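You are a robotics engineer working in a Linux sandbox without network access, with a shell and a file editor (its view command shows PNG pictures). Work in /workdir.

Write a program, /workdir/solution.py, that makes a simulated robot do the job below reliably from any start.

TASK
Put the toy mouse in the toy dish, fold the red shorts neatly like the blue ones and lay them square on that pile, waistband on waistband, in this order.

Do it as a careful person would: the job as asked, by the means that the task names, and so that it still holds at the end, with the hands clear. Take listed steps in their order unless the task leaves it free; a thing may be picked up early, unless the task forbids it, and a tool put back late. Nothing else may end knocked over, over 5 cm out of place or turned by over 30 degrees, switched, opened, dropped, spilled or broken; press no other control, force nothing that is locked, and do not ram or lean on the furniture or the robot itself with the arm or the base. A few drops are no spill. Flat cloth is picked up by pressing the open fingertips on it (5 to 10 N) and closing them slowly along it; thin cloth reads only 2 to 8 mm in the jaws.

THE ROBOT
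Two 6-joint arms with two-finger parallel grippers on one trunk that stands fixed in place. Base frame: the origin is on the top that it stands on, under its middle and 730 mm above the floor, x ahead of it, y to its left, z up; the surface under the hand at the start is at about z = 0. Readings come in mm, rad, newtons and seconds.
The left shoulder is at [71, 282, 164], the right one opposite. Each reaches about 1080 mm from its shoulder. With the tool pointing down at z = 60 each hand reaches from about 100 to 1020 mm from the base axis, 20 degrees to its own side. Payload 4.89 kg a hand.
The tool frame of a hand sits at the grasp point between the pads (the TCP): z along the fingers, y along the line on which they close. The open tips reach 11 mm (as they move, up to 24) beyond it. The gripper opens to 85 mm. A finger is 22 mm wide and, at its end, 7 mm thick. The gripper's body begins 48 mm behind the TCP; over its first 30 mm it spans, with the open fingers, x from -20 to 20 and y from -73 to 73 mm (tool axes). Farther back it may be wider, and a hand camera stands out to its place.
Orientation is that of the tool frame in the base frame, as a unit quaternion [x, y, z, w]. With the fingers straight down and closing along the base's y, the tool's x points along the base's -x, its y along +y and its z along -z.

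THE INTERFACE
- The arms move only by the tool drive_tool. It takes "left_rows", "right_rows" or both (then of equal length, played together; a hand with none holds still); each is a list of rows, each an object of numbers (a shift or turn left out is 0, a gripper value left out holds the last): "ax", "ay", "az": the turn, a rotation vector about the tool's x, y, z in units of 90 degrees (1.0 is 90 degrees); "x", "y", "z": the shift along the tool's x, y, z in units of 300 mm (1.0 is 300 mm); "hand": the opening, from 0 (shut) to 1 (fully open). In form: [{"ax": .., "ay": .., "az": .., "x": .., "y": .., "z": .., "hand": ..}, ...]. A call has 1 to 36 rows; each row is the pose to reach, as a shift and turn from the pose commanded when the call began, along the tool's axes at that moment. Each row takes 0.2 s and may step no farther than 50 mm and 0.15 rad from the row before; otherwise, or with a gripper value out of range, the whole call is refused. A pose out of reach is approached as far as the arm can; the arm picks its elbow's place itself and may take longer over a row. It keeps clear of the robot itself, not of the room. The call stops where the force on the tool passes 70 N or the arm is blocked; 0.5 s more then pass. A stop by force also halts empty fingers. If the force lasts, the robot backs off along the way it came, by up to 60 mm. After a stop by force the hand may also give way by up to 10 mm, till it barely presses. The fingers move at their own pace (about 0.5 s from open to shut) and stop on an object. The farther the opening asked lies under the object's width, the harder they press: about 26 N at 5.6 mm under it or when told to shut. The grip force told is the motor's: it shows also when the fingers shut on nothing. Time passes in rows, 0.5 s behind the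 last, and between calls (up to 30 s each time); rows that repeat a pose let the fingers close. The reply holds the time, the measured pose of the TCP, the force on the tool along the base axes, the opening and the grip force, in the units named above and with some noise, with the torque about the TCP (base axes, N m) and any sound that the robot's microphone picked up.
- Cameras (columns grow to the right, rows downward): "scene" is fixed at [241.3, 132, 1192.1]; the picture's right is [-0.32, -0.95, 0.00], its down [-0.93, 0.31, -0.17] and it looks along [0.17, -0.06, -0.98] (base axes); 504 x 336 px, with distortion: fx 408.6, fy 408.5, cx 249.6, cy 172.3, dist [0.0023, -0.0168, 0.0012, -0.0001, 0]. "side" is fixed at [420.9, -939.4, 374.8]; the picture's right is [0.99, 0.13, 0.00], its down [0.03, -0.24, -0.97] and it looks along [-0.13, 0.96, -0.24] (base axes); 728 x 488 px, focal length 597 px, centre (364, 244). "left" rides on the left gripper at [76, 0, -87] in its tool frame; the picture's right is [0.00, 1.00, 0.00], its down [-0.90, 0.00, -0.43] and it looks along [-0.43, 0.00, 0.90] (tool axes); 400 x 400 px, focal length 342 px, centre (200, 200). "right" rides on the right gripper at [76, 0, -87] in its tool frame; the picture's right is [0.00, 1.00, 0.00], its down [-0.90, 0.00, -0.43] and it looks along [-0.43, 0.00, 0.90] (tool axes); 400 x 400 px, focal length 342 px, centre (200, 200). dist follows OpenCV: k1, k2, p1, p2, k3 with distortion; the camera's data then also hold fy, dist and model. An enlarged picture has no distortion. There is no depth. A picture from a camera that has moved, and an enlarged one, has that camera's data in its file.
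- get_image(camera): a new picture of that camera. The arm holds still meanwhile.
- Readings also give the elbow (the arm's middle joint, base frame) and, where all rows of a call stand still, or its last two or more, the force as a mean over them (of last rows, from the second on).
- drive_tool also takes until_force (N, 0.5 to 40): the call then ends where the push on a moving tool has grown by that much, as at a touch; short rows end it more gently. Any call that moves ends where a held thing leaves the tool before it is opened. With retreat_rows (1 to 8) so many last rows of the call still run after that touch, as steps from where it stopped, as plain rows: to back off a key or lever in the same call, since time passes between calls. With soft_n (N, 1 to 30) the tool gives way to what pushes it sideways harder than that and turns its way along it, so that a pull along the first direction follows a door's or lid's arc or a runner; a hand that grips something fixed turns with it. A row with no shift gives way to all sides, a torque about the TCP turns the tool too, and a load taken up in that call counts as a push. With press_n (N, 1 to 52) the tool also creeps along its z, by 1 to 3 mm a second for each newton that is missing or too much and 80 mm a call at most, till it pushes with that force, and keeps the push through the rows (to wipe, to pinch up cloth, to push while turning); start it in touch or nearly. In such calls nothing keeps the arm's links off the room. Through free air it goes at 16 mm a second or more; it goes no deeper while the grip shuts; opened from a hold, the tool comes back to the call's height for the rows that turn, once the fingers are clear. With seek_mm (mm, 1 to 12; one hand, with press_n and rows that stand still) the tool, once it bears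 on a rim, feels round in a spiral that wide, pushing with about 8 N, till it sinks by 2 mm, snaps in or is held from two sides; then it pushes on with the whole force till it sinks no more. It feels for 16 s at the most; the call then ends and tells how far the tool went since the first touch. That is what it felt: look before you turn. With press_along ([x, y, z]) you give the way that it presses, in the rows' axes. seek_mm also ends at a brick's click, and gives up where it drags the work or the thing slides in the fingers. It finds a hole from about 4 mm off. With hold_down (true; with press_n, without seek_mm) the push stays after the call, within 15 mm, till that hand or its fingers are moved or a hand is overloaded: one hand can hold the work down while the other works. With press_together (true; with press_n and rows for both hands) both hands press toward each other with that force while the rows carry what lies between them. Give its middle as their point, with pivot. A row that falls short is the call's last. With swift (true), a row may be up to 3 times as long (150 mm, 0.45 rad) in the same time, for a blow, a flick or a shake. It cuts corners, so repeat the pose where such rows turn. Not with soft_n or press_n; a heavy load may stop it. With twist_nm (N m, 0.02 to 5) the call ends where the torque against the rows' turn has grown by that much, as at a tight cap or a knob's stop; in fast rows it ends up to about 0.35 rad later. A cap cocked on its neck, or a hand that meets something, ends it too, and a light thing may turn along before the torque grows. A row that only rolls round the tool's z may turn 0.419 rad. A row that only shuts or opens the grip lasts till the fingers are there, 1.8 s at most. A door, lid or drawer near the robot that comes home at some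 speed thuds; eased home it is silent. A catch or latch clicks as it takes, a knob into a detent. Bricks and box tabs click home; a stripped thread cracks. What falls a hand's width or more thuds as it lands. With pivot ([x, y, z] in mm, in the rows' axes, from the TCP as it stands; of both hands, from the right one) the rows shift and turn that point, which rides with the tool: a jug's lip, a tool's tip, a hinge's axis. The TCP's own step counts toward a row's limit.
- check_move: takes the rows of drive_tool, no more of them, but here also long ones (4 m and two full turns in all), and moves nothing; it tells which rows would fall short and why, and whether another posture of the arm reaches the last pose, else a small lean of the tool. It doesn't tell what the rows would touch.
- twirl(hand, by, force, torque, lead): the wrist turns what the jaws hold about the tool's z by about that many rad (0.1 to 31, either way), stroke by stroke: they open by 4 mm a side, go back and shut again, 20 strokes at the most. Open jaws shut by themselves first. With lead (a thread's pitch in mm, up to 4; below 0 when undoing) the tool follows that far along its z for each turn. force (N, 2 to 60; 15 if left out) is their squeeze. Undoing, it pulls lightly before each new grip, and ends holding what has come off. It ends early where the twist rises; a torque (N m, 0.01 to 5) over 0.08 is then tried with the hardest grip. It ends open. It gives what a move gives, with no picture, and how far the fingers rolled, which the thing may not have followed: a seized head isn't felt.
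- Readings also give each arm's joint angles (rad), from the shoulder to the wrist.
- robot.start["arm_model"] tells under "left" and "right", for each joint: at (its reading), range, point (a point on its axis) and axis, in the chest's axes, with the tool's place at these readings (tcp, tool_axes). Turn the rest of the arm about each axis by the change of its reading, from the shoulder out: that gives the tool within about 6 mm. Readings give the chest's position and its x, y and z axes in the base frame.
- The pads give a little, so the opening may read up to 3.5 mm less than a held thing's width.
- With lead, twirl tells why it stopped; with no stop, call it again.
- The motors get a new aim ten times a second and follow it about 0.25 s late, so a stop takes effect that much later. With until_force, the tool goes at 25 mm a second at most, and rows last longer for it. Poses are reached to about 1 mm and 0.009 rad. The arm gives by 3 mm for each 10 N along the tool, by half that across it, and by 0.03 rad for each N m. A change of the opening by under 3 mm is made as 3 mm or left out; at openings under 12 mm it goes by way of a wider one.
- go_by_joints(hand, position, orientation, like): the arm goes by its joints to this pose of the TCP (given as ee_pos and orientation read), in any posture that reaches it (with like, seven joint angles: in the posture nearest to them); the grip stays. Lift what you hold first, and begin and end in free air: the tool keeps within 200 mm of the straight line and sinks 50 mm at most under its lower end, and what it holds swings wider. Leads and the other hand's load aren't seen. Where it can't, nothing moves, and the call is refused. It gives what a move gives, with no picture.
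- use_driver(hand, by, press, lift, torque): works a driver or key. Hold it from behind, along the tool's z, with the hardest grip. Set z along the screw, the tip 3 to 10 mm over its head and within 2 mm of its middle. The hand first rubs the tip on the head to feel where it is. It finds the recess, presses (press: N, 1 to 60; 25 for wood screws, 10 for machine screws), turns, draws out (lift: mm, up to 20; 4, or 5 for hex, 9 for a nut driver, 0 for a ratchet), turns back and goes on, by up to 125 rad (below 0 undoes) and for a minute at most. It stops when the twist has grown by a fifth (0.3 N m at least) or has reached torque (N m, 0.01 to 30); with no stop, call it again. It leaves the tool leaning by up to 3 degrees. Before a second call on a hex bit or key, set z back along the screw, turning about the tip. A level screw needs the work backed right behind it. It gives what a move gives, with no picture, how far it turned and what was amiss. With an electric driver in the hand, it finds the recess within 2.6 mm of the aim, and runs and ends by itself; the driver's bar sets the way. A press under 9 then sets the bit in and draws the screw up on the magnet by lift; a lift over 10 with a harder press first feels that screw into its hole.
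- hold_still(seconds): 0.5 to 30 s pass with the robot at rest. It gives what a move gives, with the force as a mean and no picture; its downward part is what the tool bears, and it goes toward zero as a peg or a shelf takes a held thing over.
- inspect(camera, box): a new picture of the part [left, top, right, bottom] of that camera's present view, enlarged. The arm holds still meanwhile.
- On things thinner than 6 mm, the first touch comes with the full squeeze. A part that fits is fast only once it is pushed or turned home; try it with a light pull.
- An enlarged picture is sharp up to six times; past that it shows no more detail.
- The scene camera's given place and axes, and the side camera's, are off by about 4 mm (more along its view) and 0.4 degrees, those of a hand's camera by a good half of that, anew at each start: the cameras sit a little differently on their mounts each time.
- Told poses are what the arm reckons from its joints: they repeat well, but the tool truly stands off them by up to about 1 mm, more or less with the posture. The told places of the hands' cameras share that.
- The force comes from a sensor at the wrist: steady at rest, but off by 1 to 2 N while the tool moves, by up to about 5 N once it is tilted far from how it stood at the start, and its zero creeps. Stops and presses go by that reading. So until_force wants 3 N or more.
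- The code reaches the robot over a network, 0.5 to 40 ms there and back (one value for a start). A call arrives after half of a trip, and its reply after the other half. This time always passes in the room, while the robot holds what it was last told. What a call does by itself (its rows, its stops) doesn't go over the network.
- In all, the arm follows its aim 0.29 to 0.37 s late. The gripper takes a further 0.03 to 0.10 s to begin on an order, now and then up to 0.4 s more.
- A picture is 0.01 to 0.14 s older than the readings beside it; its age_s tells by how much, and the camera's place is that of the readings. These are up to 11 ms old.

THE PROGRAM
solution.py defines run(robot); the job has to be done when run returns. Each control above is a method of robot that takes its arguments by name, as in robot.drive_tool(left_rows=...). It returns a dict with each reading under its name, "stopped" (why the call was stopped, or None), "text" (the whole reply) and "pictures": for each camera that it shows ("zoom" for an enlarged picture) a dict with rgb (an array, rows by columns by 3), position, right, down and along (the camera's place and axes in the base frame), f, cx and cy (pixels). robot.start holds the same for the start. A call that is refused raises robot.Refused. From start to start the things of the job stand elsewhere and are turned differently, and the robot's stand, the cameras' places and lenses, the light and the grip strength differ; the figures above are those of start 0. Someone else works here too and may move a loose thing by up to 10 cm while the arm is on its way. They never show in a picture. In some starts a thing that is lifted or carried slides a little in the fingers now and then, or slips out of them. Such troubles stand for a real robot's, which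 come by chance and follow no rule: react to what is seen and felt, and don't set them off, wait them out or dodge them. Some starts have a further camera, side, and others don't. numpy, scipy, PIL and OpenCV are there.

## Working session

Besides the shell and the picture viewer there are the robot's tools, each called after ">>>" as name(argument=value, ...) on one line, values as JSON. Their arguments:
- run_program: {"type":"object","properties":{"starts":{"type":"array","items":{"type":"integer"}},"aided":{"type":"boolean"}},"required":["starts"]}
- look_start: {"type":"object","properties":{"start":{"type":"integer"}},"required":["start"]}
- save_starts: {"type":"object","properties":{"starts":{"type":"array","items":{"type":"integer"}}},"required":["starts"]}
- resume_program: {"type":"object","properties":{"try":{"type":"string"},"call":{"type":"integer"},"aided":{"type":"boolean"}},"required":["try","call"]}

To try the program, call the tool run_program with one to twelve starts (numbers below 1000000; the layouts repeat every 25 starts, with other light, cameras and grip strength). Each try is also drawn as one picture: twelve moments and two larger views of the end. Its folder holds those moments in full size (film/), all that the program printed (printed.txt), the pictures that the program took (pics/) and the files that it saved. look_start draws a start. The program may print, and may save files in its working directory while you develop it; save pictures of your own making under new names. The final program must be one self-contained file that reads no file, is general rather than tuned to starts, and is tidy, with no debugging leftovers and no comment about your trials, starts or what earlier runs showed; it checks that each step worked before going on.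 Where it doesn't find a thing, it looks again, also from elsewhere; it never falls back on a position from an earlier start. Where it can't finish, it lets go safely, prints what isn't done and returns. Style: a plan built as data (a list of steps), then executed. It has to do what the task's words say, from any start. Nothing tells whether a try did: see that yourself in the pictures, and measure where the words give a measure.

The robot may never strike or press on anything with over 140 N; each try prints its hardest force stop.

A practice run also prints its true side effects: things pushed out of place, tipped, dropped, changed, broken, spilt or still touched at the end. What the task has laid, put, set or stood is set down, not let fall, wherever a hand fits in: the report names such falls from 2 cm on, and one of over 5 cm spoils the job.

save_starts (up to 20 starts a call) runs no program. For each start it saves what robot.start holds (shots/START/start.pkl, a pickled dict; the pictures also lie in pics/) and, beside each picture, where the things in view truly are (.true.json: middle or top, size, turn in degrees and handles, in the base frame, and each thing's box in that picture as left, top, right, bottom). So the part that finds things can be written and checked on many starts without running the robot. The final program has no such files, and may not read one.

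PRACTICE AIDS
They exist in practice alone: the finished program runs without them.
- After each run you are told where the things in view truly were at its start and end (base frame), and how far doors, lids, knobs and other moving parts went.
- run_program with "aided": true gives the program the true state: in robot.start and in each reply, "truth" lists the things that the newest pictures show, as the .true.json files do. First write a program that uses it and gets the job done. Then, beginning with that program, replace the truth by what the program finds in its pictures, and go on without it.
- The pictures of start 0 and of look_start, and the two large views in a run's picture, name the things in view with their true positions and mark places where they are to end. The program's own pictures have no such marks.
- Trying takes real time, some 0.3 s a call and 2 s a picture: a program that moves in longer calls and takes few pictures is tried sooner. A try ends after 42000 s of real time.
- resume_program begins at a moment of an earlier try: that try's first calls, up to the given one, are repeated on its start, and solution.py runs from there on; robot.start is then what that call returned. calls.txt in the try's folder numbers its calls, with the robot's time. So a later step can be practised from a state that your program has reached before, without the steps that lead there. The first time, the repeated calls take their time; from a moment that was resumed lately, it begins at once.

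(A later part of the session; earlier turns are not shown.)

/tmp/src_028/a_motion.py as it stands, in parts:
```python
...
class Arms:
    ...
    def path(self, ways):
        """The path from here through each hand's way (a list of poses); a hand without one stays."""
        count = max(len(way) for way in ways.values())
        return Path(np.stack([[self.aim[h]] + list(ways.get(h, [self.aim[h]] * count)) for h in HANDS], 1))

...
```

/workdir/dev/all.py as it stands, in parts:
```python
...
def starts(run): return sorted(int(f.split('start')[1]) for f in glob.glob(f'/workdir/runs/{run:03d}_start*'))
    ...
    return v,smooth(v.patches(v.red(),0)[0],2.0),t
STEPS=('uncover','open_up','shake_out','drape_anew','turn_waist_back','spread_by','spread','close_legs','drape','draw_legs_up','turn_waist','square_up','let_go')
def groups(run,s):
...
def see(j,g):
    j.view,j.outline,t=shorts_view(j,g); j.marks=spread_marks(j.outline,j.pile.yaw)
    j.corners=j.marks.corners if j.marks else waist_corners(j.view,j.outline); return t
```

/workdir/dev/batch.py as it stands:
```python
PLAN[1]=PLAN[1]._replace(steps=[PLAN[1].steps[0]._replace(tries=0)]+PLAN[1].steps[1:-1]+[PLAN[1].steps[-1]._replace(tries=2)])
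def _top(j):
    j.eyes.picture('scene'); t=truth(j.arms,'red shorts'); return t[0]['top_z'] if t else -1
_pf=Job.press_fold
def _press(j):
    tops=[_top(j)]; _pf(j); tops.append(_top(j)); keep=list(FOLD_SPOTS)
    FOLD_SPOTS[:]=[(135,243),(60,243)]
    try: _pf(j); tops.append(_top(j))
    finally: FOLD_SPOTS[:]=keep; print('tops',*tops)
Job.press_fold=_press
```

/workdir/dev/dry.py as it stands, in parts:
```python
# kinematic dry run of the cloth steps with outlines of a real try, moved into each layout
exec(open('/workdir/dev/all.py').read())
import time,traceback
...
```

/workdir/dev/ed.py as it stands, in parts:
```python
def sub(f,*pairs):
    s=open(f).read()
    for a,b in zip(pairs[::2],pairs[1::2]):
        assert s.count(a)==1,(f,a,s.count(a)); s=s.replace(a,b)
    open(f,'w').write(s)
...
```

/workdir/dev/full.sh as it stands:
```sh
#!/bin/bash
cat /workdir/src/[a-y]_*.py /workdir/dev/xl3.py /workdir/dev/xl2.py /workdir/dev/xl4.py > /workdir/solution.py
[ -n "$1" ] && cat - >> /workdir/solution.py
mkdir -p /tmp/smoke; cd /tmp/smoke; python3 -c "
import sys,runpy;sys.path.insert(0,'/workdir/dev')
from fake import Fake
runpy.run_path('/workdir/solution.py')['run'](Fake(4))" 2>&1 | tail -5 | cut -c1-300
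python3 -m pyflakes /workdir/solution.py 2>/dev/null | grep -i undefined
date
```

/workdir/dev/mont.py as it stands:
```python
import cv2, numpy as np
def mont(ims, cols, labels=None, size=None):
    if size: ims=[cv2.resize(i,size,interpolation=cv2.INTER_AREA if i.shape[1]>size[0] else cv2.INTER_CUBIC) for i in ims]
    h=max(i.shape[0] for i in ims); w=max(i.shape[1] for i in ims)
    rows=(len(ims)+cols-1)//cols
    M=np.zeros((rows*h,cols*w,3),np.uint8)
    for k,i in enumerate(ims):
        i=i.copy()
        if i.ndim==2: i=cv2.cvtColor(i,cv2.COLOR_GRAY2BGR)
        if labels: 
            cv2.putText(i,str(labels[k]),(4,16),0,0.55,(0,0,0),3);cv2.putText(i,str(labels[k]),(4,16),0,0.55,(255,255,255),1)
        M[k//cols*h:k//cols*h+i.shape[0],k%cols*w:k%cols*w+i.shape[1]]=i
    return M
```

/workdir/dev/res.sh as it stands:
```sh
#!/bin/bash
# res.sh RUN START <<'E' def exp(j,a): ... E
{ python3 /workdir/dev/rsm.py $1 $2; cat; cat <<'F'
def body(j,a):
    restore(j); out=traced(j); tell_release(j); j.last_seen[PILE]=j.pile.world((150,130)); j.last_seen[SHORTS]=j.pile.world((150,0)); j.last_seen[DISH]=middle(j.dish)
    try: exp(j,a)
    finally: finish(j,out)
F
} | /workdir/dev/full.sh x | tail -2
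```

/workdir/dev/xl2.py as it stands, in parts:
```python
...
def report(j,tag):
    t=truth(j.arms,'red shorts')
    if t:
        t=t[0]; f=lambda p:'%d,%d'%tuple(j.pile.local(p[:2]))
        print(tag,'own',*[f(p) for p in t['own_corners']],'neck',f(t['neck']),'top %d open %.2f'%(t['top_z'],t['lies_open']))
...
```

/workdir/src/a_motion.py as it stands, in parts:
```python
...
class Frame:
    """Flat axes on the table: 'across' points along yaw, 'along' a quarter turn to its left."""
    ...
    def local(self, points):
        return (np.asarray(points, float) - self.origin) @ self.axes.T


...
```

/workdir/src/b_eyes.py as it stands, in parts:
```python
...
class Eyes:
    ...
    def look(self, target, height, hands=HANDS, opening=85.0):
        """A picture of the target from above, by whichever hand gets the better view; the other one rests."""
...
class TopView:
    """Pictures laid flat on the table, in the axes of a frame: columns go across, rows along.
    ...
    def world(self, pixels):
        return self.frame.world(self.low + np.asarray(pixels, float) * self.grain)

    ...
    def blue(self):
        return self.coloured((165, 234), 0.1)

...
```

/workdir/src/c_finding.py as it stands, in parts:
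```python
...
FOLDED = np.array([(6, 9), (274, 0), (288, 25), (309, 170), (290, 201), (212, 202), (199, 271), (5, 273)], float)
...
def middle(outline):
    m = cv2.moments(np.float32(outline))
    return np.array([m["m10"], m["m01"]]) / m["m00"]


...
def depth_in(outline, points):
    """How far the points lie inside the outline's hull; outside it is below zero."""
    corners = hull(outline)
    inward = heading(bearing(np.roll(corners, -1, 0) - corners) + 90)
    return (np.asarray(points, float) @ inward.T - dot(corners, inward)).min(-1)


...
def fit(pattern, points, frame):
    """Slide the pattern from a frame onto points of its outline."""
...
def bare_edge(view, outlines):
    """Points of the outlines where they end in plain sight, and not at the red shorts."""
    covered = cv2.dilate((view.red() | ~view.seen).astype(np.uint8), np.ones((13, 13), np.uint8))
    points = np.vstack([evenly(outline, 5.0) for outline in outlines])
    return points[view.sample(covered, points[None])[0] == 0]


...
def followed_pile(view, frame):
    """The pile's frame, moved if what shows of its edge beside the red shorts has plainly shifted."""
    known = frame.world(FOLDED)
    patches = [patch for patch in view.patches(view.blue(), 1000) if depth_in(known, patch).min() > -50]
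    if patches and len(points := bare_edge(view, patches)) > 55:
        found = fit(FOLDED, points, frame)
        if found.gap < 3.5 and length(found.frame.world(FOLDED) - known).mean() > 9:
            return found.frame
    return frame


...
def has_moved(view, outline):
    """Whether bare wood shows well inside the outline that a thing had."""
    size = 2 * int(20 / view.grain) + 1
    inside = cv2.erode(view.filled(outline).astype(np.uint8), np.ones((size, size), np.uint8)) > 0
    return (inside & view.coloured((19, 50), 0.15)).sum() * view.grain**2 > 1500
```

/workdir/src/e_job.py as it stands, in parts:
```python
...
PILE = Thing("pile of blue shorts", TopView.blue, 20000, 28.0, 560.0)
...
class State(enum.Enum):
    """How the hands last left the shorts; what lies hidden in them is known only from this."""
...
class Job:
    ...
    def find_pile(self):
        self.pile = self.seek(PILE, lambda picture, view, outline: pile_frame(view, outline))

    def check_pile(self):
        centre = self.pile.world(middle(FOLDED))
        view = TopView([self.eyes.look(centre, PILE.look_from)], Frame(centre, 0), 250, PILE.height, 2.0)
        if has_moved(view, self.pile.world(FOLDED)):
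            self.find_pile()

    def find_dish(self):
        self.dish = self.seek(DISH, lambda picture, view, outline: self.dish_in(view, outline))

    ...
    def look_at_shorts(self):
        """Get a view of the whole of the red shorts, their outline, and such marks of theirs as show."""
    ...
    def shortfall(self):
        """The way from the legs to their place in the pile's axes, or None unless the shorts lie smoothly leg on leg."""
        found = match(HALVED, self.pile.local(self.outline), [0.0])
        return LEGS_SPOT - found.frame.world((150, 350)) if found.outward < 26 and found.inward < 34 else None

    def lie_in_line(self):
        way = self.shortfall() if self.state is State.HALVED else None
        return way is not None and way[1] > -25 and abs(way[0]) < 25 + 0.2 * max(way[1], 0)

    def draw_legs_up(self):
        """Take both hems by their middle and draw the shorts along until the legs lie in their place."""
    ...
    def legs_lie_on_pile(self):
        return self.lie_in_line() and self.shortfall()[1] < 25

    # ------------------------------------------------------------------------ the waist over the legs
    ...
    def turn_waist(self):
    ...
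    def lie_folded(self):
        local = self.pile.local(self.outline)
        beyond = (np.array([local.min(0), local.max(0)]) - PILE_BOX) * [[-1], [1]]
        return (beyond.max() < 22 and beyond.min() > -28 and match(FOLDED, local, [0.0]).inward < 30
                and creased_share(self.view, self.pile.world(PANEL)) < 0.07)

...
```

```bash
cd /workdir && cat > dev/pshift.py <<'E'
exec(open('/workdir/dev/all.py').read())
for a in sys.argv[1:]:
  run=int(a.split(':')[0])
  for s in ([int(a.split(':')[1])] if ':' in a else starts(run)):
    try: j,G=groups(run,s)
    except Exception as e: print(run,s,'no data'); continue
    out=[]
    for g in G:
        if g[0] not in('drape','draw_legs_up','drape_anew','turn_waist_back'): continue
        see(j,g[1]); known=j.pile.world(FOLDED)
        patches=[p for p in j.view.patches(j.view.blue(),1000) if depth_in(known,p).min()>-50]
        l=j.pile.local(j.outline); sf=j.shortfall()
        d=None
        if patches and len(pts:=bare_edge(j.view,patches))>30:
            f=fit(FOLDED,pts,j.pile); d=j.pile.local(f.frame.world(middle(FOLDED)))-middle(FOLDED)
        out.append('%s pile %s short %s rmax %.0f'%(g[0][:4]+g[0][-3:],d if d is None else d.round(),sf if sf is None else sf.round(),l[:,0].max()))
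    print(run,s,' | '.join(out))
E
python3 dev/pshift.py 56 57
```

```text
56 70 turnack pile [-2.  3.] short None rmax 313 | drapnew pile [14. -8.] short [-17. -13.] rmax 325 | turnack pile [11. -1.] short None rmax 312 | drapnew pile [21. -9.] short [-25. -13.] rmax 335 | drapnew pile [23. -8.] short [ -9. -13.] rmax 324 | turnack pile [18. -1.] short None rmax 319 | drapnew pile [28. -9.] short None rmax 345
57 130 
57 131 drapape pile [ 0. -4.] short [-4. -0.] rmax 319
57 132 drapape pile [-7. -3.] short [-7.  6.] rmax 325
57 134 drapape pile [-1. -2.] short [-2. -7.] rmax 306
57 135 drapape pile [ 5. -6.] short [-10. -14.] rmax 315
57 139 drapape pile [11. -1.] short [-25.  -3.] rmax 343 | turnack pile [10.  5.] short [-16.  -5.] rmax 338 | drapnew pile [19. -6.] short [ 8. 10.] rmax 305
57 142 drapape pile [ 4. -4.] short [-7.  2.] rmax 313
57 145 drapape pile [ 1. -2.] short [-9. -5.] rmax 320
57 146 
57 147 drapape pile [2. 4.] short [ -5. -11.] rmax 308
57 148 drapape pile [-1. -2.] short [0. 2.] rmax 307
57 149 drapape pile [2. 3.] short [-1. -3.] rmax 314
```

```bash
cd /workdir && cat dev/ed.py; python3 - <<'E'
import sys; sys.path.insert(0,'dev')
from ed import *
sub('e_job','''        if has_moved(view, self.pile.world(FOLDED)):
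            self.find_pile()
''','''        if has_moved(view, self.pile.world(FOLDED)):
            self.find_pile()
        else:
            self.pile = followed_pile(view, self.pile)
''')
E
grep -n "STEP\|grip<look" runs/057_start145/log.txt | cut -c1-70 | tail -12
```

```text
def sub(f,*pairs):
    s=open(f).read()
    for a,b in zip(pairs[::2],pairs[1::2]):
        assert s.count(a)==1,(f,a,s.count(a)); s=s.replace(a,b)
    open(f,'w').write(s)
def cut(f,a,b,new):
    s=open(f).read(); i=s.index(a); k=s.index(b,i) if b else len(s); open(f,'w').write(s[:i]+new+s[k:])
91:STEP close_legs
106:84 t135.1(937) grip<look<seek  | l [494, 175, 565, -11, 4, 25] F[ 
110:87 t138.6(944) grip<look<judge  | l [262, 124, 507, -31, 13, 21] F
114:90 t142.1(951) grip<look<judge  | l [661, 54, 504, -70, 24, 8] F[ 
117:STEP drape
119:93 t146.1(959) grip<look<check_pile  | l [664, 473, 422, -30, 13, 
138:108 t179.8(1275) grip<look<seek  | l [551, 387, 564, 171, -5, -25]
142:111 t183.3(1281) grip<look<judge  | l [732, 499, 501, -150, 12, -2
145:STEP turn_waist
186:146 t245.0(1947) grip<look<seek  | l [662, 506, 566, -150, 13, -22
192:150 t250.2(1955) grip<look<seek  | l [432, 634, 359, 135, 0, 0] F[
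196:153 t253.6(1963) grip<look<seek  | l [432, 634, 359, 135, 0, 0] F[Traceback (most recent call last):
  File "<stdin>", line 3, in <module>
  File "/workdir/dev/ed.py", line 2, in sub
    s=open(f).read()
      ~~~~^^^
FileNotFoundError: [Errno 2] No such file or directory: 'e_job'
```

```bash
cd /workdir && python3 - <<'E'
import sys; sys.path.insert(0,'dev')
from ed import *
sub('src/e_job.py','''        view = TopView([self.eyes.look(centre, PILE.look_from)], Frame(centre, 0), 250, PILE.height, 2.0)
        if has_moved(view, self.pile.world(FOLDED)):
            self.find_pile()
''','''        view = TopView([self.eyes.look(centre, PILE.look_from)], Frame(centre, 0), 270, PILE.height)
        if has_moved(view, self.pile.world(FOLDED)):
            self.find_pile()
        else:
            self.pile = followed_pile(view, self.pile)
''','''        return self.lie_in_line() and self.shortfall()[1] < 25
''','''        return self.lie_in_line() and (np.abs(self.shortfall()) < (17, 25)).all()
''')
sub('src/c_finding.py','- known).mean() > 9:','- known).mean() > 8:')
E
dev/res.sh 57 145 <<'E'
def exp(j,a):
    global LEGS_SPOT
    j.state=State.HALVED
    j.look_at_shorts(); print('short',j.shortfall(),j.pile.origin); report(j,'0')
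    for target in ((187.,98.),(157.,98.)):
        LEGS_SPOT=target
        print('way',j.shortfall())
        j.draw_legs_up()
        j.look_at_shorts(); print('short',j.shortfall(),j.pile.origin,j.pile.local(j.outline).max(0)); report(j,'1')
    j.turn_waist(); j.look_at_shorts(); print(j.lie_folded(),j.pile.origin); report(j,'2')
E
```

```text
real 2 s
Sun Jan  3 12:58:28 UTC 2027
```

>>> resume_program(try="057_start145", call=108, aided=true)

```text
start 145: the program ran to its end; ended at 291 s after 74 calls; force stops 0; side effects: none; picture: runs/062_start145/film.png
truly, at the start (base frame, mm): toy mouse middle [717.0, 453.0, 45.0], turned 76.0 degrees; toy dish top [296.0, -122.0, 4.0], turned 25.0 degrees; red shorts middle [371.0, 241.0, 34.0], its own corners (two of the hem, then the upper outer ends) [[391.0, 199.0, 1.0], [487.0, 288.0, 1.0], [420.0, 368.0, 5.0], [289.0, 295.0, 2.0]], the middle of its top edge [417.0, 304.0, 1.0], 18% lying open; toy dish middle [296.0, -122.0, 15.0], turned 25.0 degrees; folded blue shorts middle [690.0, 484.0, 24.0], turned -48.0 degrees; folded blue shorts middle [682.0, 463.0, 8.0], turned -50.0 degrees
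truly, at the end (base frame, mm): toy mouse middle [292.0, -121.0, 17.0], turned 24.0 degrees; toy dish top [296.0, -122.0, 4.0], turned 25.0 degrees; red shorts middle [668.0, 483.0, 43.0], its own corners (two of the hem, then the upper outer ends) [[826.0, 429.0, 34.0], [834.0, 403.0, 37.0], [788.0, 518.0, 34.0], [782.0, 528.0, 65.0]], the middle of its top edge [679.0, 672.0, 44.0], 29% lying open
short [-8.1 -4.5] [480.4 508.6]
0 own 288,209 308,197 193,-235 180,-237 neck 16,-225 top 59 open 0.47
way [21.9 -4.5]
short [ 16.8 -17.8] [480.4 508.6] [323.  230.5]
1 own 287,215 318,206 195,-220 184,-227 neck 21,-215 top 61 open 0.47
way [-13.2 -17.8]
short [ -9.3 -25.7] [480.4 508.6] [319.9 235.9]
1 own 281,224 310,219 198,-207 187,-218 neck 24,-209 top 58 open 0.46
True [480.4 508.6]
2 own 290,203 315,191 199,234 187,236 neck 11,256 top 69 open 0.29
(l11.7) (l8.3) (l6.0 r6.0) [6.0 6.0] [5.7 6.0]
L20 r -2..325 w -5..264 t290
real 1560 s
```

```bash
cd /workdir && python3 - <<'E'
import sys; sys.path.insert(0,'dev')
from ed import *
sub('src/e_job.py','''        return self.lie_in_line() and (np.abs(self.shortfall()) < (17, 25)).all()
''','''        return self.lie_in_line() and self.shortfall()[1] < 25
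''','abs(way[0]) < 25 + 0.2 * max(way[1], 0)','abs(way[0]) < 21 + 0.2 * max(way[1], 0)')
E
echo 'PLAN[1]=PLAN[1]._replace(steps=[PLAN[1].steps[0]._replace(tries=2)]+PLAN[1].steps[1:-1]+[PLAN[1].steps[-1]._replace(tries=2)])' > dev/batch.py
dev/full.sh x < dev/batch.py
```

```text
Not done: put the toy mouse in the toy dish.
Not done: fold the red shorts onto the pile.
Not done: check that the mouse has stayed in the dish.

real 2 s
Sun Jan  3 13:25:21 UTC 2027
```

>>> run_program(starts=[130,268,279,146,171,211,253,72,208,216,223,224], aided=true)

```text
start 130: the program ran to its end; ended at 258 s after 160 calls; force stops 0; side effects: none; picture: runs/063_start130/film.png
truly, at the start (base frame, mm): toy mouse middle [387.0, 570.0, 45.0], turned 133.0 degrees; toy dish top [461.0, -193.0, 4.0], turned 77.0 degrees; red shorts middle [326.0, 190.0, 34.0], its own corners (two of the hem, then the upper outer ends) [[373.0, 187.0, 1.0], [344.0, 314.0, 1.0], [242.0, 297.0, 5.0], [238.0, 147.0, 2.0]], the middle of its top edge [295.0, 262.0, 1.0], 18% lying open; toy dish middle [461.0, -193.0, 15.0], turned 77.0 degrees
truly, at the end (base frame, mm): toy mouse middle [458.0, -193.0, 17.0], turned -102.0 degrees; toy dish top [461.0, -193.0, 4.0], turned 77.0 degrees; red shorts middle [335.0, 544.0, 43.0], its own corners (two of the hem, then the upper outer ends) [[448.0, 651.0, 36.0], [473.0, 644.0, 42.0], [369.0, 686.0, 41.0], [342.0, 661.0, 52.0]], the middle of its top edge [187.0, 657.0, 47.0], 28% lying open; folded blue shorts middle [346.0, 564.0, 24.0], turned 9.0 degrees; folded blue shorts middle [357.0, 549.0, 8.0], turned 7.0 degrees; toy fish middle [503.0, -815.0, 13.0], turned 175.0 degrees; label feeder middle [334.0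, -860.0, 40.0], turned 90.0 degrees; pate can middle [605.0, -815.0, 17.0], turned 90.0 degrees
move_m uncove (l4.0) spread (l3.3 r3.5) close_ (l3.5) drape (l5.5 r6.4) turn_w (l4.8 r7.3) [4.4 6.4] [4.8 6.4]
L5 r 5..301 w 1..265 t257
real 1963 s

start 268: the program ran to its end; ended at 260 s after 157 calls; force stops 0; side effects: none; picture: runs/063_start268/film.png
truly, at the start (base frame, mm): toy mouse middle [421.0, 370.0, 45.0], turned 137.0 degrees; toy dish top [570.0, -410.0, 4.0], turned 78.0 degrees; red shorts middle [310.0, -9.0, 34.0], its own corners (two of the hem, then the upper outer ends) [[355.0, -22.0, 1.0], [353.0, 108.0, 1.0], [249.0, 113.0, 5.0], [215.0, -33.0, 2.0]], the middle of its top edge [294.0, 67.0, 1.0], 18% lying open; toy dish middle [570.0, -410.0, 15.0], turned 78.0 degrees; folded blue shorts middle [381.0, 361.0, 24.0], turned 13.0 degrees; folded blue shorts middle [389.0, 347.0, 8.0], turned 10.0 degrees
truly, at the end (base frame, mm): toy mouse middle [575.0, -405.0, 17.0], turned -102.0 degrees; toy dish top [570.0, -410.0, 4.0], turned 78.0 degrees; red shorts middle [362.0, 339.0, 42.0], its own corners (two of the hem, then the upper outer ends) [[489.0, 454.0, 34.0], [502.0, 439.0, 40.0], [371.0, 484.0, 34.0], [363.0, 461.0, 53.0]], the middle of its top edge [218.0, 445.0, 51.0], 30% lying open
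move_m uncove (l4.1) spread (l4.4 r5.4) close_ (l2.4) drape (l4.1 r5.4) turn_w (l6.5 r6.5) [6.5 6.5] [6.5 6.5]
L18 r 2..309 w 0..273 t260
real 1959 s

start 279: the program ran to its end; ended at 319 s after 192 calls; force stops 0; side effects: none; picture: runs/063_start279/film.png
truly, at the start (base frame, mm): toy mouse middle [399.0, 373.0, 45.0], turned 126.0 degrees; toy dish top [469.0, -388.0, 4.0], turned 86.0 degrees; red shorts middle [326.0, -19.0, 34.0], its own corners (two of the hem, then the upper outer ends) [[372.0, -13.0, 1.0], [321.0, 106.0, 1.0], [223.0, 70.0, 5.0], [247.0, -77.0, 2.0]], the middle of its top edge [281.0, 46.0, 1.0], 18% lying open; folded blue shorts middle [358.0, 372.0, 24.0], turned 2.0 degrees; folded blue shorts middle [372.0, 354.0, 8.0], turned 0.0 degrees; toy dish middle [469.0, -388.0, 15.0], turned 86.0 degrees
truly, at the end (base frame, mm): toy mouse middle [468.0, -380.0, 17.0], turned 87.0 degrees; toy dish top [469.0, -388.0, 4.0], turned 86.0 degrees; red shorts middle [341.0, 363.0, 43.0], its own corners (two of the hem, then the upper outer ends) [[473.0, 454.0, 45.0], [512.0, 421.0, 35.0], [368.0, 511.0, 32.0], [369.0, 479.0, 46.0]], the middle of its top edge [216.0, 489.0, 52.0], 30% lying open; toy dish middle [469.0, -388.0, 15.0], turned 86.0 degrees
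Could not carry the mouse to the dish: the jaws missed the mouse.
move_m move_m uncove (l3.0) spread (l5.7 r3.4) close_ (l4.9) drape (l6.1 r8.4) (r7.6) (r7.2) turn_w (l4.9 r4.9) [4.9 4.9] [4.9 4.9]
L4 r 0..323 w 9..286 t319
real 2310 s

start 146: the program ran to its end; ended at 405 s after 216 calls; force stops 0; side effects: none; picture: runs/063_start146/film.png
truly, at the start (base frame, mm): toy mouse middle [503.0, 955.0, 45.0], turned 127.0 degrees; toy dish top [512.0, 166.0, 4.0], turned 119.0 degrees; red shorts middle [368.0, 549.0, 34.0], its own corners (two of the hem, then the upper outer ends) [[414.0, 542.0, 1.0], [395.0, 670.0, 1.0], [292.0, 661.0, 5.0], [276.0, 512.0, 2.0]], the middle of its top edge [342.0, 623.0, 1.0], 18% lying open; toy dish middle [512.0, 166.0, 15.0], turned 119.0 degrees
truly, at the end (base frame, mm): toy mouse middle [508.0, 168.0, 17.0], turned -61.0 degrees; toy dish top [512.0, 166.0, 4.0], turned 119.0 degrees; red shorts middle [446.0, 944.0, 42.0], its own corners (two of the hem, then the upper outer ends) [[602.0, 1024.0, 35.0], [580.0, 1044.0, 42.0], [488.0, 1086.0, 36.0], [439.0, 1059.0, 66.0]], the middle of its top edge [297.0, 1060.0, 34.0], 30% lying open; label feeder middle [384.0, -510.0, 40.0], turned 90.0 degrees; treat box middle [552.0, -555.0, 18.0], turned 93.0 degrees; toy fish middle [553.0, -465.0, 13.0], turned 175.0 degrees; catnip tin middle [655.0, -555.0, 20.0], turned 90.0 degrees
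move_m uncove (l3.2) spread (l3.5 r2.9) spread (l7.2 r6.7) close_ (l9.1) drape (l6.4 r5.1) draw_lup (l3.2) turn_w (l6.1)
L21 r 0..320 w 0..279 t405
real 2387 s

start 171: the program ran to its end; ended at 636 s after 300 calls; force stops 0; side effects: none; picture: runs/063_start171/film.png
truly, at the start (base frame, mm): toy mouse middle [503.0, 955.0, 45.0], turned 127.0 degrees; toy dish top [512.0, 166.0, 4.0], turned 119.0 degrees; red shorts middle [368.0, 549.0, 34.0], its own corners (two of the hem, then the upper outer ends) [[414.0, 542.0, 1.0], [395.0, 670.0, 1.0], [292.0, 661.0, 5.0], [276.0, 512.0, 2.0]], the middle of its top edge [342.0, 623.0, 1.0], 18% lying open; toy dish middle [512.0, 166.0, 15.0], turned 119.0 degrees; folded blue shorts middle [462.0, 954.0, 24.0], turned 3.0 degrees; folded blue shorts middle [475.0, 936.0, 8.0], turned 0.0 degrees
truly, at the end (base frame, mm): toy mouse middle [515.0, 163.0, 17.0], turned -60.0 degrees; toy dish top [512.0, 166.0, 4.0], turned 119.0 degrees; red shorts middle [459.0, 800.0, 39.0], its own corners (two of the hem, then the upper outer ends) [[422.0, 865.0, 33.0], [436.0, 918.0, 35.0], [524.0, 691.0, 3.0], [445.0, 756.0, 1.0]], the middle of its top edge [470.0, 668.0, 12.0], 21% lying open; label feeder middle [384.0, -510.0, 40.0], turned 90.0 degrees; treat box middle [552.0, -555.0, 18.0], turned 93.0 degrees; toy fish middle [553.0, -465.0, 13.0], turned 175.0 degrees; catnip tin middle [655.0, -555.0, 20.0], turned 90.0 degrees
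Could not lay the shorts leg on leg again: the arms cannot make that move with the shorts.
Could not lay the shorts leg on leg again: the arms cannot make that move with the shorts.
Could not lay the shorts leg on leg again: the arms cannot make that move with the shorts.
Could not lay the shorts leg on leg again: the arms cannot make that move with the shorts.
Could not bring both waist corners into view: the shorts had to be brought within both hands' reach first.
Could not bring both waist corners into view: a move ended short (stopped in row 20 (left hand): the held thing left the tool; the commanded pose is now the measured one).
Stopped: it did not work to bring both waist corners into view.
Not done: fold the red shorts onto the pile.
Not done: check that the mouse has stayed in the dish.
move_m uncove (l2.8) spread (l2.5 r2.8) spread (l5.9 r4.3) spread (l5.9 r5.6) close_ (l2.5) drape (l3.7 r4.7) (r6.8) draw_lup (l4.3) drape_ drape_ drape_ drape_ shake_ (l1.9) shake_ (l6.8)
L21 r 4..282 w -145..177 t635
real 3440 s

start 211: the program ran to its end; ended at 264 s after 160 calls; force stops 0; side effects: none; picture: runs/063_start211/film.png
truly, at the start (base frame, mm): toy mouse middle [777.0, 382.0, 45.0], turned 81.0 degrees; toy dish top [282.0, -266.0, 4.0], turned 51.0 degrees; red shorts middle [406.0, 170.0, 34.0], its own corners (two of the hem, then the upper outer ends) [[435.0, 134.0, 1.0], [508.0, 242.0, 1.0], [425.0, 305.0, 5.0], [314.0, 204.0, 2.0]], the middle of its top edge [436.0, 242.0, 1.0], 18% lying open; folded blue shorts middle [747.0, 410.0, 24.0], turned -43.0 degrees; folded blue shorts middle [744.0, 387.0, 8.0], turned -46.0 degrees; toy dish middle [282.0, -266.0, 15.0], turned 51.0 degrees
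truly, at the end (base frame, mm): toy mouse middle [281.0, -261.0, 17.0], turned -130.0 degrees; toy dish top [282.0, -266.0, 4.0], turned 51.0 degrees; red shorts middle [729.0, 406.0, 42.0], its own corners (two of the hem, then the upper outer ends) [[904.0, 369.0, 34.0], [893.0, 347.0, 49.0], [858.0, 484.0, 37.0], [830.0, 463.0, 48.0]], the middle of its top edge [721.0, 585.0, 45.0], 29% lying open
move_m uncove (l4.8) spread (l8.0 r2.8) close_ (l5.2) drape (l6.4 r6.0) turn_w (l6.4 r6.4) [6.0 5.6] [6.0 5.6]
L11 r 7..327 w 6..273 t264
real 1935 s

start 253: the program ran to its end; ended at 299 s after 173 calls; force stops 0; side effects: none; picture: runs/063_start253/film.png
truly, at the start (base frame, mm): toy mouse middle [753.0, 433.0, 45.0], turned 77.0 degrees; toy dish top [334.0, -218.0, 4.0], turned 53.0 degrees; red shorts middle [375.0, 217.0, 34.0], its own corners (two of the hem, then the upper outer ends) [[393.0, 174.0, 1.0], [493.0, 257.0, 1.0], [431.0, 341.0, 5.0], [296.0, 276.0, 2.0]], the middle of its top edge [424.0, 277.0, 1.0], 18% lying open; folded blue shorts middle [725.0, 463.0, 24.0], turned -47.0 degrees; folded blue shorts middle [719.0, 441.0, 8.0], turned -49.0 degrees; toy dish middle [334.0, -218.0, 15.0], turned 53.0 degrees
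truly, at the end (base frame, mm): toy mouse middle [335.0, -217.0, 17.0], turned -127.0 degrees; toy dish top [334.0, -218.0, 4.0], turned 53.0 degrees; red shorts middle [705.0, 461.0, 42.0], its own corners (two of the hem, then the upper outer ends) [[865.0, 397.0, 34.0], [855.0, 384.0, 45.0], [839.0, 528.0, 34.0], [812.0, 519.0, 51.0]], the middle of its top edge [727.0, 647.0, 45.0], 30% lying open
move_m uncove (l1.9) spread (l4.3 r4.9) close_ (l2.4) drape (l4.9 r8.4) (r4.9) turn_w (l4.9 r5.7) [4.9 5.7] [4.9 5.7]
L3 r 6..316 w 1..284 t298
real 2210 s

start 72: the program ran to its end; ended at 254 s after 156 calls; force stops 0; side effects: none; picture: runs/063_start72/film.png
truly, at the start (base frame, mm): toy mouse middle [512.0, 327.0, 45.0], turned 127.0 degrees; toy dish top [552.0, -492.0, 4.0], turned 78.0 degrees; red shorts middle [355.0, -82.0, 34.0], its own corners (two of the hem, then the upper outer ends) [[402.0, -78.0, 1.0], [354.0, 43.0, 1.0], [255.0, 11.0, 5.0], [275.0, -138.0, 2.0]], the middle of its top edge [313.0, -16.0, 1.0], 18% lying open; toy dish middle [552.0, -492.0, 15.0], turned 78.0 degrees; folded blue shorts middle [471.0, 325.0, 24.0], turned 3.0 degrees; folded blue shorts middle [484.0, 307.0, 8.0], turned 1.0 degrees
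truly, at the end (base frame, mm): toy mouse middle [549.0, -493.0, 17.0], turned -102.0 degrees; toy dish top [552.0, -492.0, 4.0], turned 78.0 degrees; red shorts middle [448.0, 308.0, 43.0], its own corners (two of the hem, then the upper outer ends) [[553.0, 413.0, 44.0], [604.0, 376.0, 45.0], [497.0, 447.0, 34.0], [486.0, 394.0, 54.0]], the middle of its top edge [330.0, 438.0, 48.0], 30% lying open; toy dish middle [552.0, -492.0, 15.0], turned 78.0 degrees
move_m uncove (l2.8) spread (l3.9 r3.7) close_ (l3.7) drape (l6.0 r5.3) turn_w (l6.0 r8.1) [5.3 8.1] [5.3 7.6]
L22 r -8..300 w 6..285 t254
real 1885 s

start 208: the program ran to its end; ended at 263 s after 154 calls; force stops 0; side effects: none; picture: runs/063_start208/film.png
truly, at the start (base frame, mm): toy mouse middle [566.0, 360.0, 45.0], turned 133.0 degrees; toy dish top [662.0, -345.0, 4.0], turned 123.0 degrees; red shorts middle [354.0, -32.0, 34.0], its own corners (two of the hem, then the upper outer ends) [[396.0, -51.0, 1.0], [414.0, 78.0, 1.0], [312.0, 98.0, 5.0], [256.0, -41.0, 2.0]], the middle of its top edge [349.0, 46.0, 1.0], 18% lying open; folded blue shorts middle [526.0, 355.0, 24.0], turned 9.0 degrees; folded blue shorts middle [536.0, 339.0, 8.0], turned 6.0 degrees; toy dish middle [662.0, -345.0, 15.0], turned 123.0 degrees
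truly, at the end (base frame, mm): toy mouse middle [660.0, -344.0, 17.0], turned 124.0 degrees; toy dish top [662.0, -345.0, 4.0], turned 123.0 degrees; red shorts middle [514.0, 334.0, 42.0], its own corners (two of the hem, then the upper outer ends) [[655.0, 433.0, 34.0], [656.0, 428.0, 49.0], [545.0, 473.0, 34.0], [532.0, 450.0, 60.0]], the middle of its top edge [377.0, 453.0, 46.0], 29% lying open
move_m uncove (l3.8) spread (l4.8 r4.5) close_ (l2.6) drape (l4.8 r6.1) turn_w (l6.4 r6.7) [6.4 6.7] [6.4 6.4]
L8 r 3..311 w -1..268 t263
real 1996 s

start 216: the program ran to its end; ended at 543 s after 349 calls; force stops 0; side effects: shorts pile was pushed out of place; picture: runs/063_start216/film.png
truly, at the start (base frame, mm): toy mouse middle [631.0, 322.0, 45.0], turned 87.0 degrees; toy dish top [251.0, -274.0, 4.0], turned 11.0 degrees; red shorts middle [253.0, 138.0, 34.0], its own corners (two of the hem, then the upper outer ends) [[282.0, 101.0, 1.0], [357.0, 207.0, 1.0], [276.0, 273.0, 5.0], [162.0, 175.0, 2.0]], the middle of its top edge [286.0, 210.0, 1.0], 18% lying open; folded blue shorts middle [598.0, 348.0, 24.0], turned -37.0 degrees; folded blue shorts middle [595.0, 329.0, 8.0], turned -40.0 degrees
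truly, at the end (base frame, mm): toy mouse middle [250.0, -274.0, 17.0], turned -168.0 degrees; toy dish top [251.0, -274.0, 4.0], turned 11.0 degrees; red shorts middle [507.0, 126.0, 18.0], its own corners (two of the hem, then the upper outer ends) [[524.0, 145.0, 1.0], [679.0, 342.0, 34.0], [417.0, 11.0, 24.0], [348.0, -58.0, 8.0]], the middle of its top edge [283.0, 103.0, 3.0], 56% lying open
Could not lay the shorts leg on leg in line with the pile: the fingertips met nothing to pinch.
Could not lay the shorts leg on leg again: the fingertips met nothing to pinch.
Could not bring both waist corners into view: the left hand has no hold of the shorts.
Could not bring both waist corners into view: the fingertips met nothing to pinch.
Stopped: it did not work to bring both waist corners into view.
Not done: fold the red shorts onto the pile.
Not done: check that the mouse has stayed in the dish.
move_m uncove (l3.6) spread (l6.4 r4.3) close_ (r3.6) drape (l0.0 r7.1) drape (l2.4 r5.2) (l2.0) (l1.5) drape_ (l2.8 r6.0) (l2.4) (l2.4) drape_ (l2.4 r6.9) (l4.1) drape_ (l2.8 r4.8) (l2.4) (l2.8) drape_ shake_ (l0.0 r8.8) (l0.0) (l0.0) shake_
L19 r -33..316 w -328..205 t542
real 4516 s

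start 223: the program ran to its end; ended at 258 s after 154 calls; force stops 0; side effects: none; picture: runs/063_start223/film.png
truly, at the start (base frame, mm): toy mouse middle [574.0, 375.0, 45.0], turned 138.0 degrees; toy dish top [678.0, -359.0, 4.0], turned 72.0 degrees; red shorts middle [337.0, -13.0, 34.0], its own corners (two of the hem, then the upper outer ends) [[383.0, -21.0, 1.0], [365.0, 108.0, 1.0], [261.0, 100.0, 5.0], [245.0, -49.0, 2.0]], the middle of its top edge [311.0, 61.0, 1.0], 18% lying open; toy dish middle [678.0, -359.0, 15.0], turned 72.0 degrees; folded blue shorts middle [534.0, 366.0, 24.0], turned 15.0 degrees; folded blue shorts middle [542.0, 350.0, 8.0], turned 12.0 degrees
truly, at the end (base frame, mm): toy mouse middle [677.0, -361.0, 17.0], turned 87.0 degrees; toy dish top [678.0, -359.0, 4.0], turned 72.0 degrees; red shorts middle [519.0, 348.0, 42.0], its own corners (two of the hem, then the upper outer ends) [[639.0, 463.0, 34.0], [649.0, 455.0, 44.0], [535.0, 492.0, 34.0], [525.0, 463.0, 55.0]], the middle of its top edge [366.0, 449.0, 44.0], 29% lying open
move_m uncove (l3.6) spread (l4.5 r3.9) close_ (l2.8) drape (l4.8 r5.3) turn_w (l5.6 r6.4) [5.6 5.9] [5.6 5.9]
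L23 r 8..304 w 1..273 t258
real 1925 s

start 224: the program ran to its end; ended at 286 s after 172 calls; force stops 0; side effects: none; picture: runs/063_start224/film.png
truly, at the start (base frame, mm): toy mouse middle [526.0, 342.0, 45.0], turned 129.0 degrees; toy dish top [620.0, -485.0, 4.0], turned 66.0 degrees; red shorts middle [296.0, -65.0, 34.0], its own corners (two of the hem, then the upper outer ends) [[342.0, -63.0, 1.0], [298.0, 59.0, 1.0], [198.0, 30.0, 5.0], [213.0, -119.0, 2.0]], the middle of its top edge [255.0, 2.0, 1.0], 18% lying open; folded blue shorts middle [485.0, 340.0, 24.0], turned 5.0 degrees; folded blue shorts middle [498.0, 323.0, 8.0], turned 2.0 degrees; toy dish middle [620.0, -485.0, 15.0], turned 66.0 degrees
truly, at the end (base frame, mm): toy mouse middle [618.0, -485.0, 17.0], turned -114.0 degrees; toy dish top [620.0, -485.0, 4.0], turned 66.0 degrees; red shorts middle [469.0, 320.0, 42.0], its own corners (two of the hem, then the upper outer ends) [[603.0, 421.0, 41.0], [629.0, 389.0, 45.0], [498.0, 464.0, 34.0], [505.0, 413.0, 53.0]], the middle of its top edge [351.0, 451.0, 46.0], 30% lying open; toy dish middle [620.0, -485.0, 15.0], turned 66.0 degrees
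move_m uncove (l3.1) spread (l4.5 r3.9) close_ (l2.8) drape (l3.9 r7.6) (r8.1) (r6.7) turn_w (l4.8 r7.6) [3.9 7.6] [3.9 7.3]
L24 r 1..313 w -2..277 t286
real 2174 s
```

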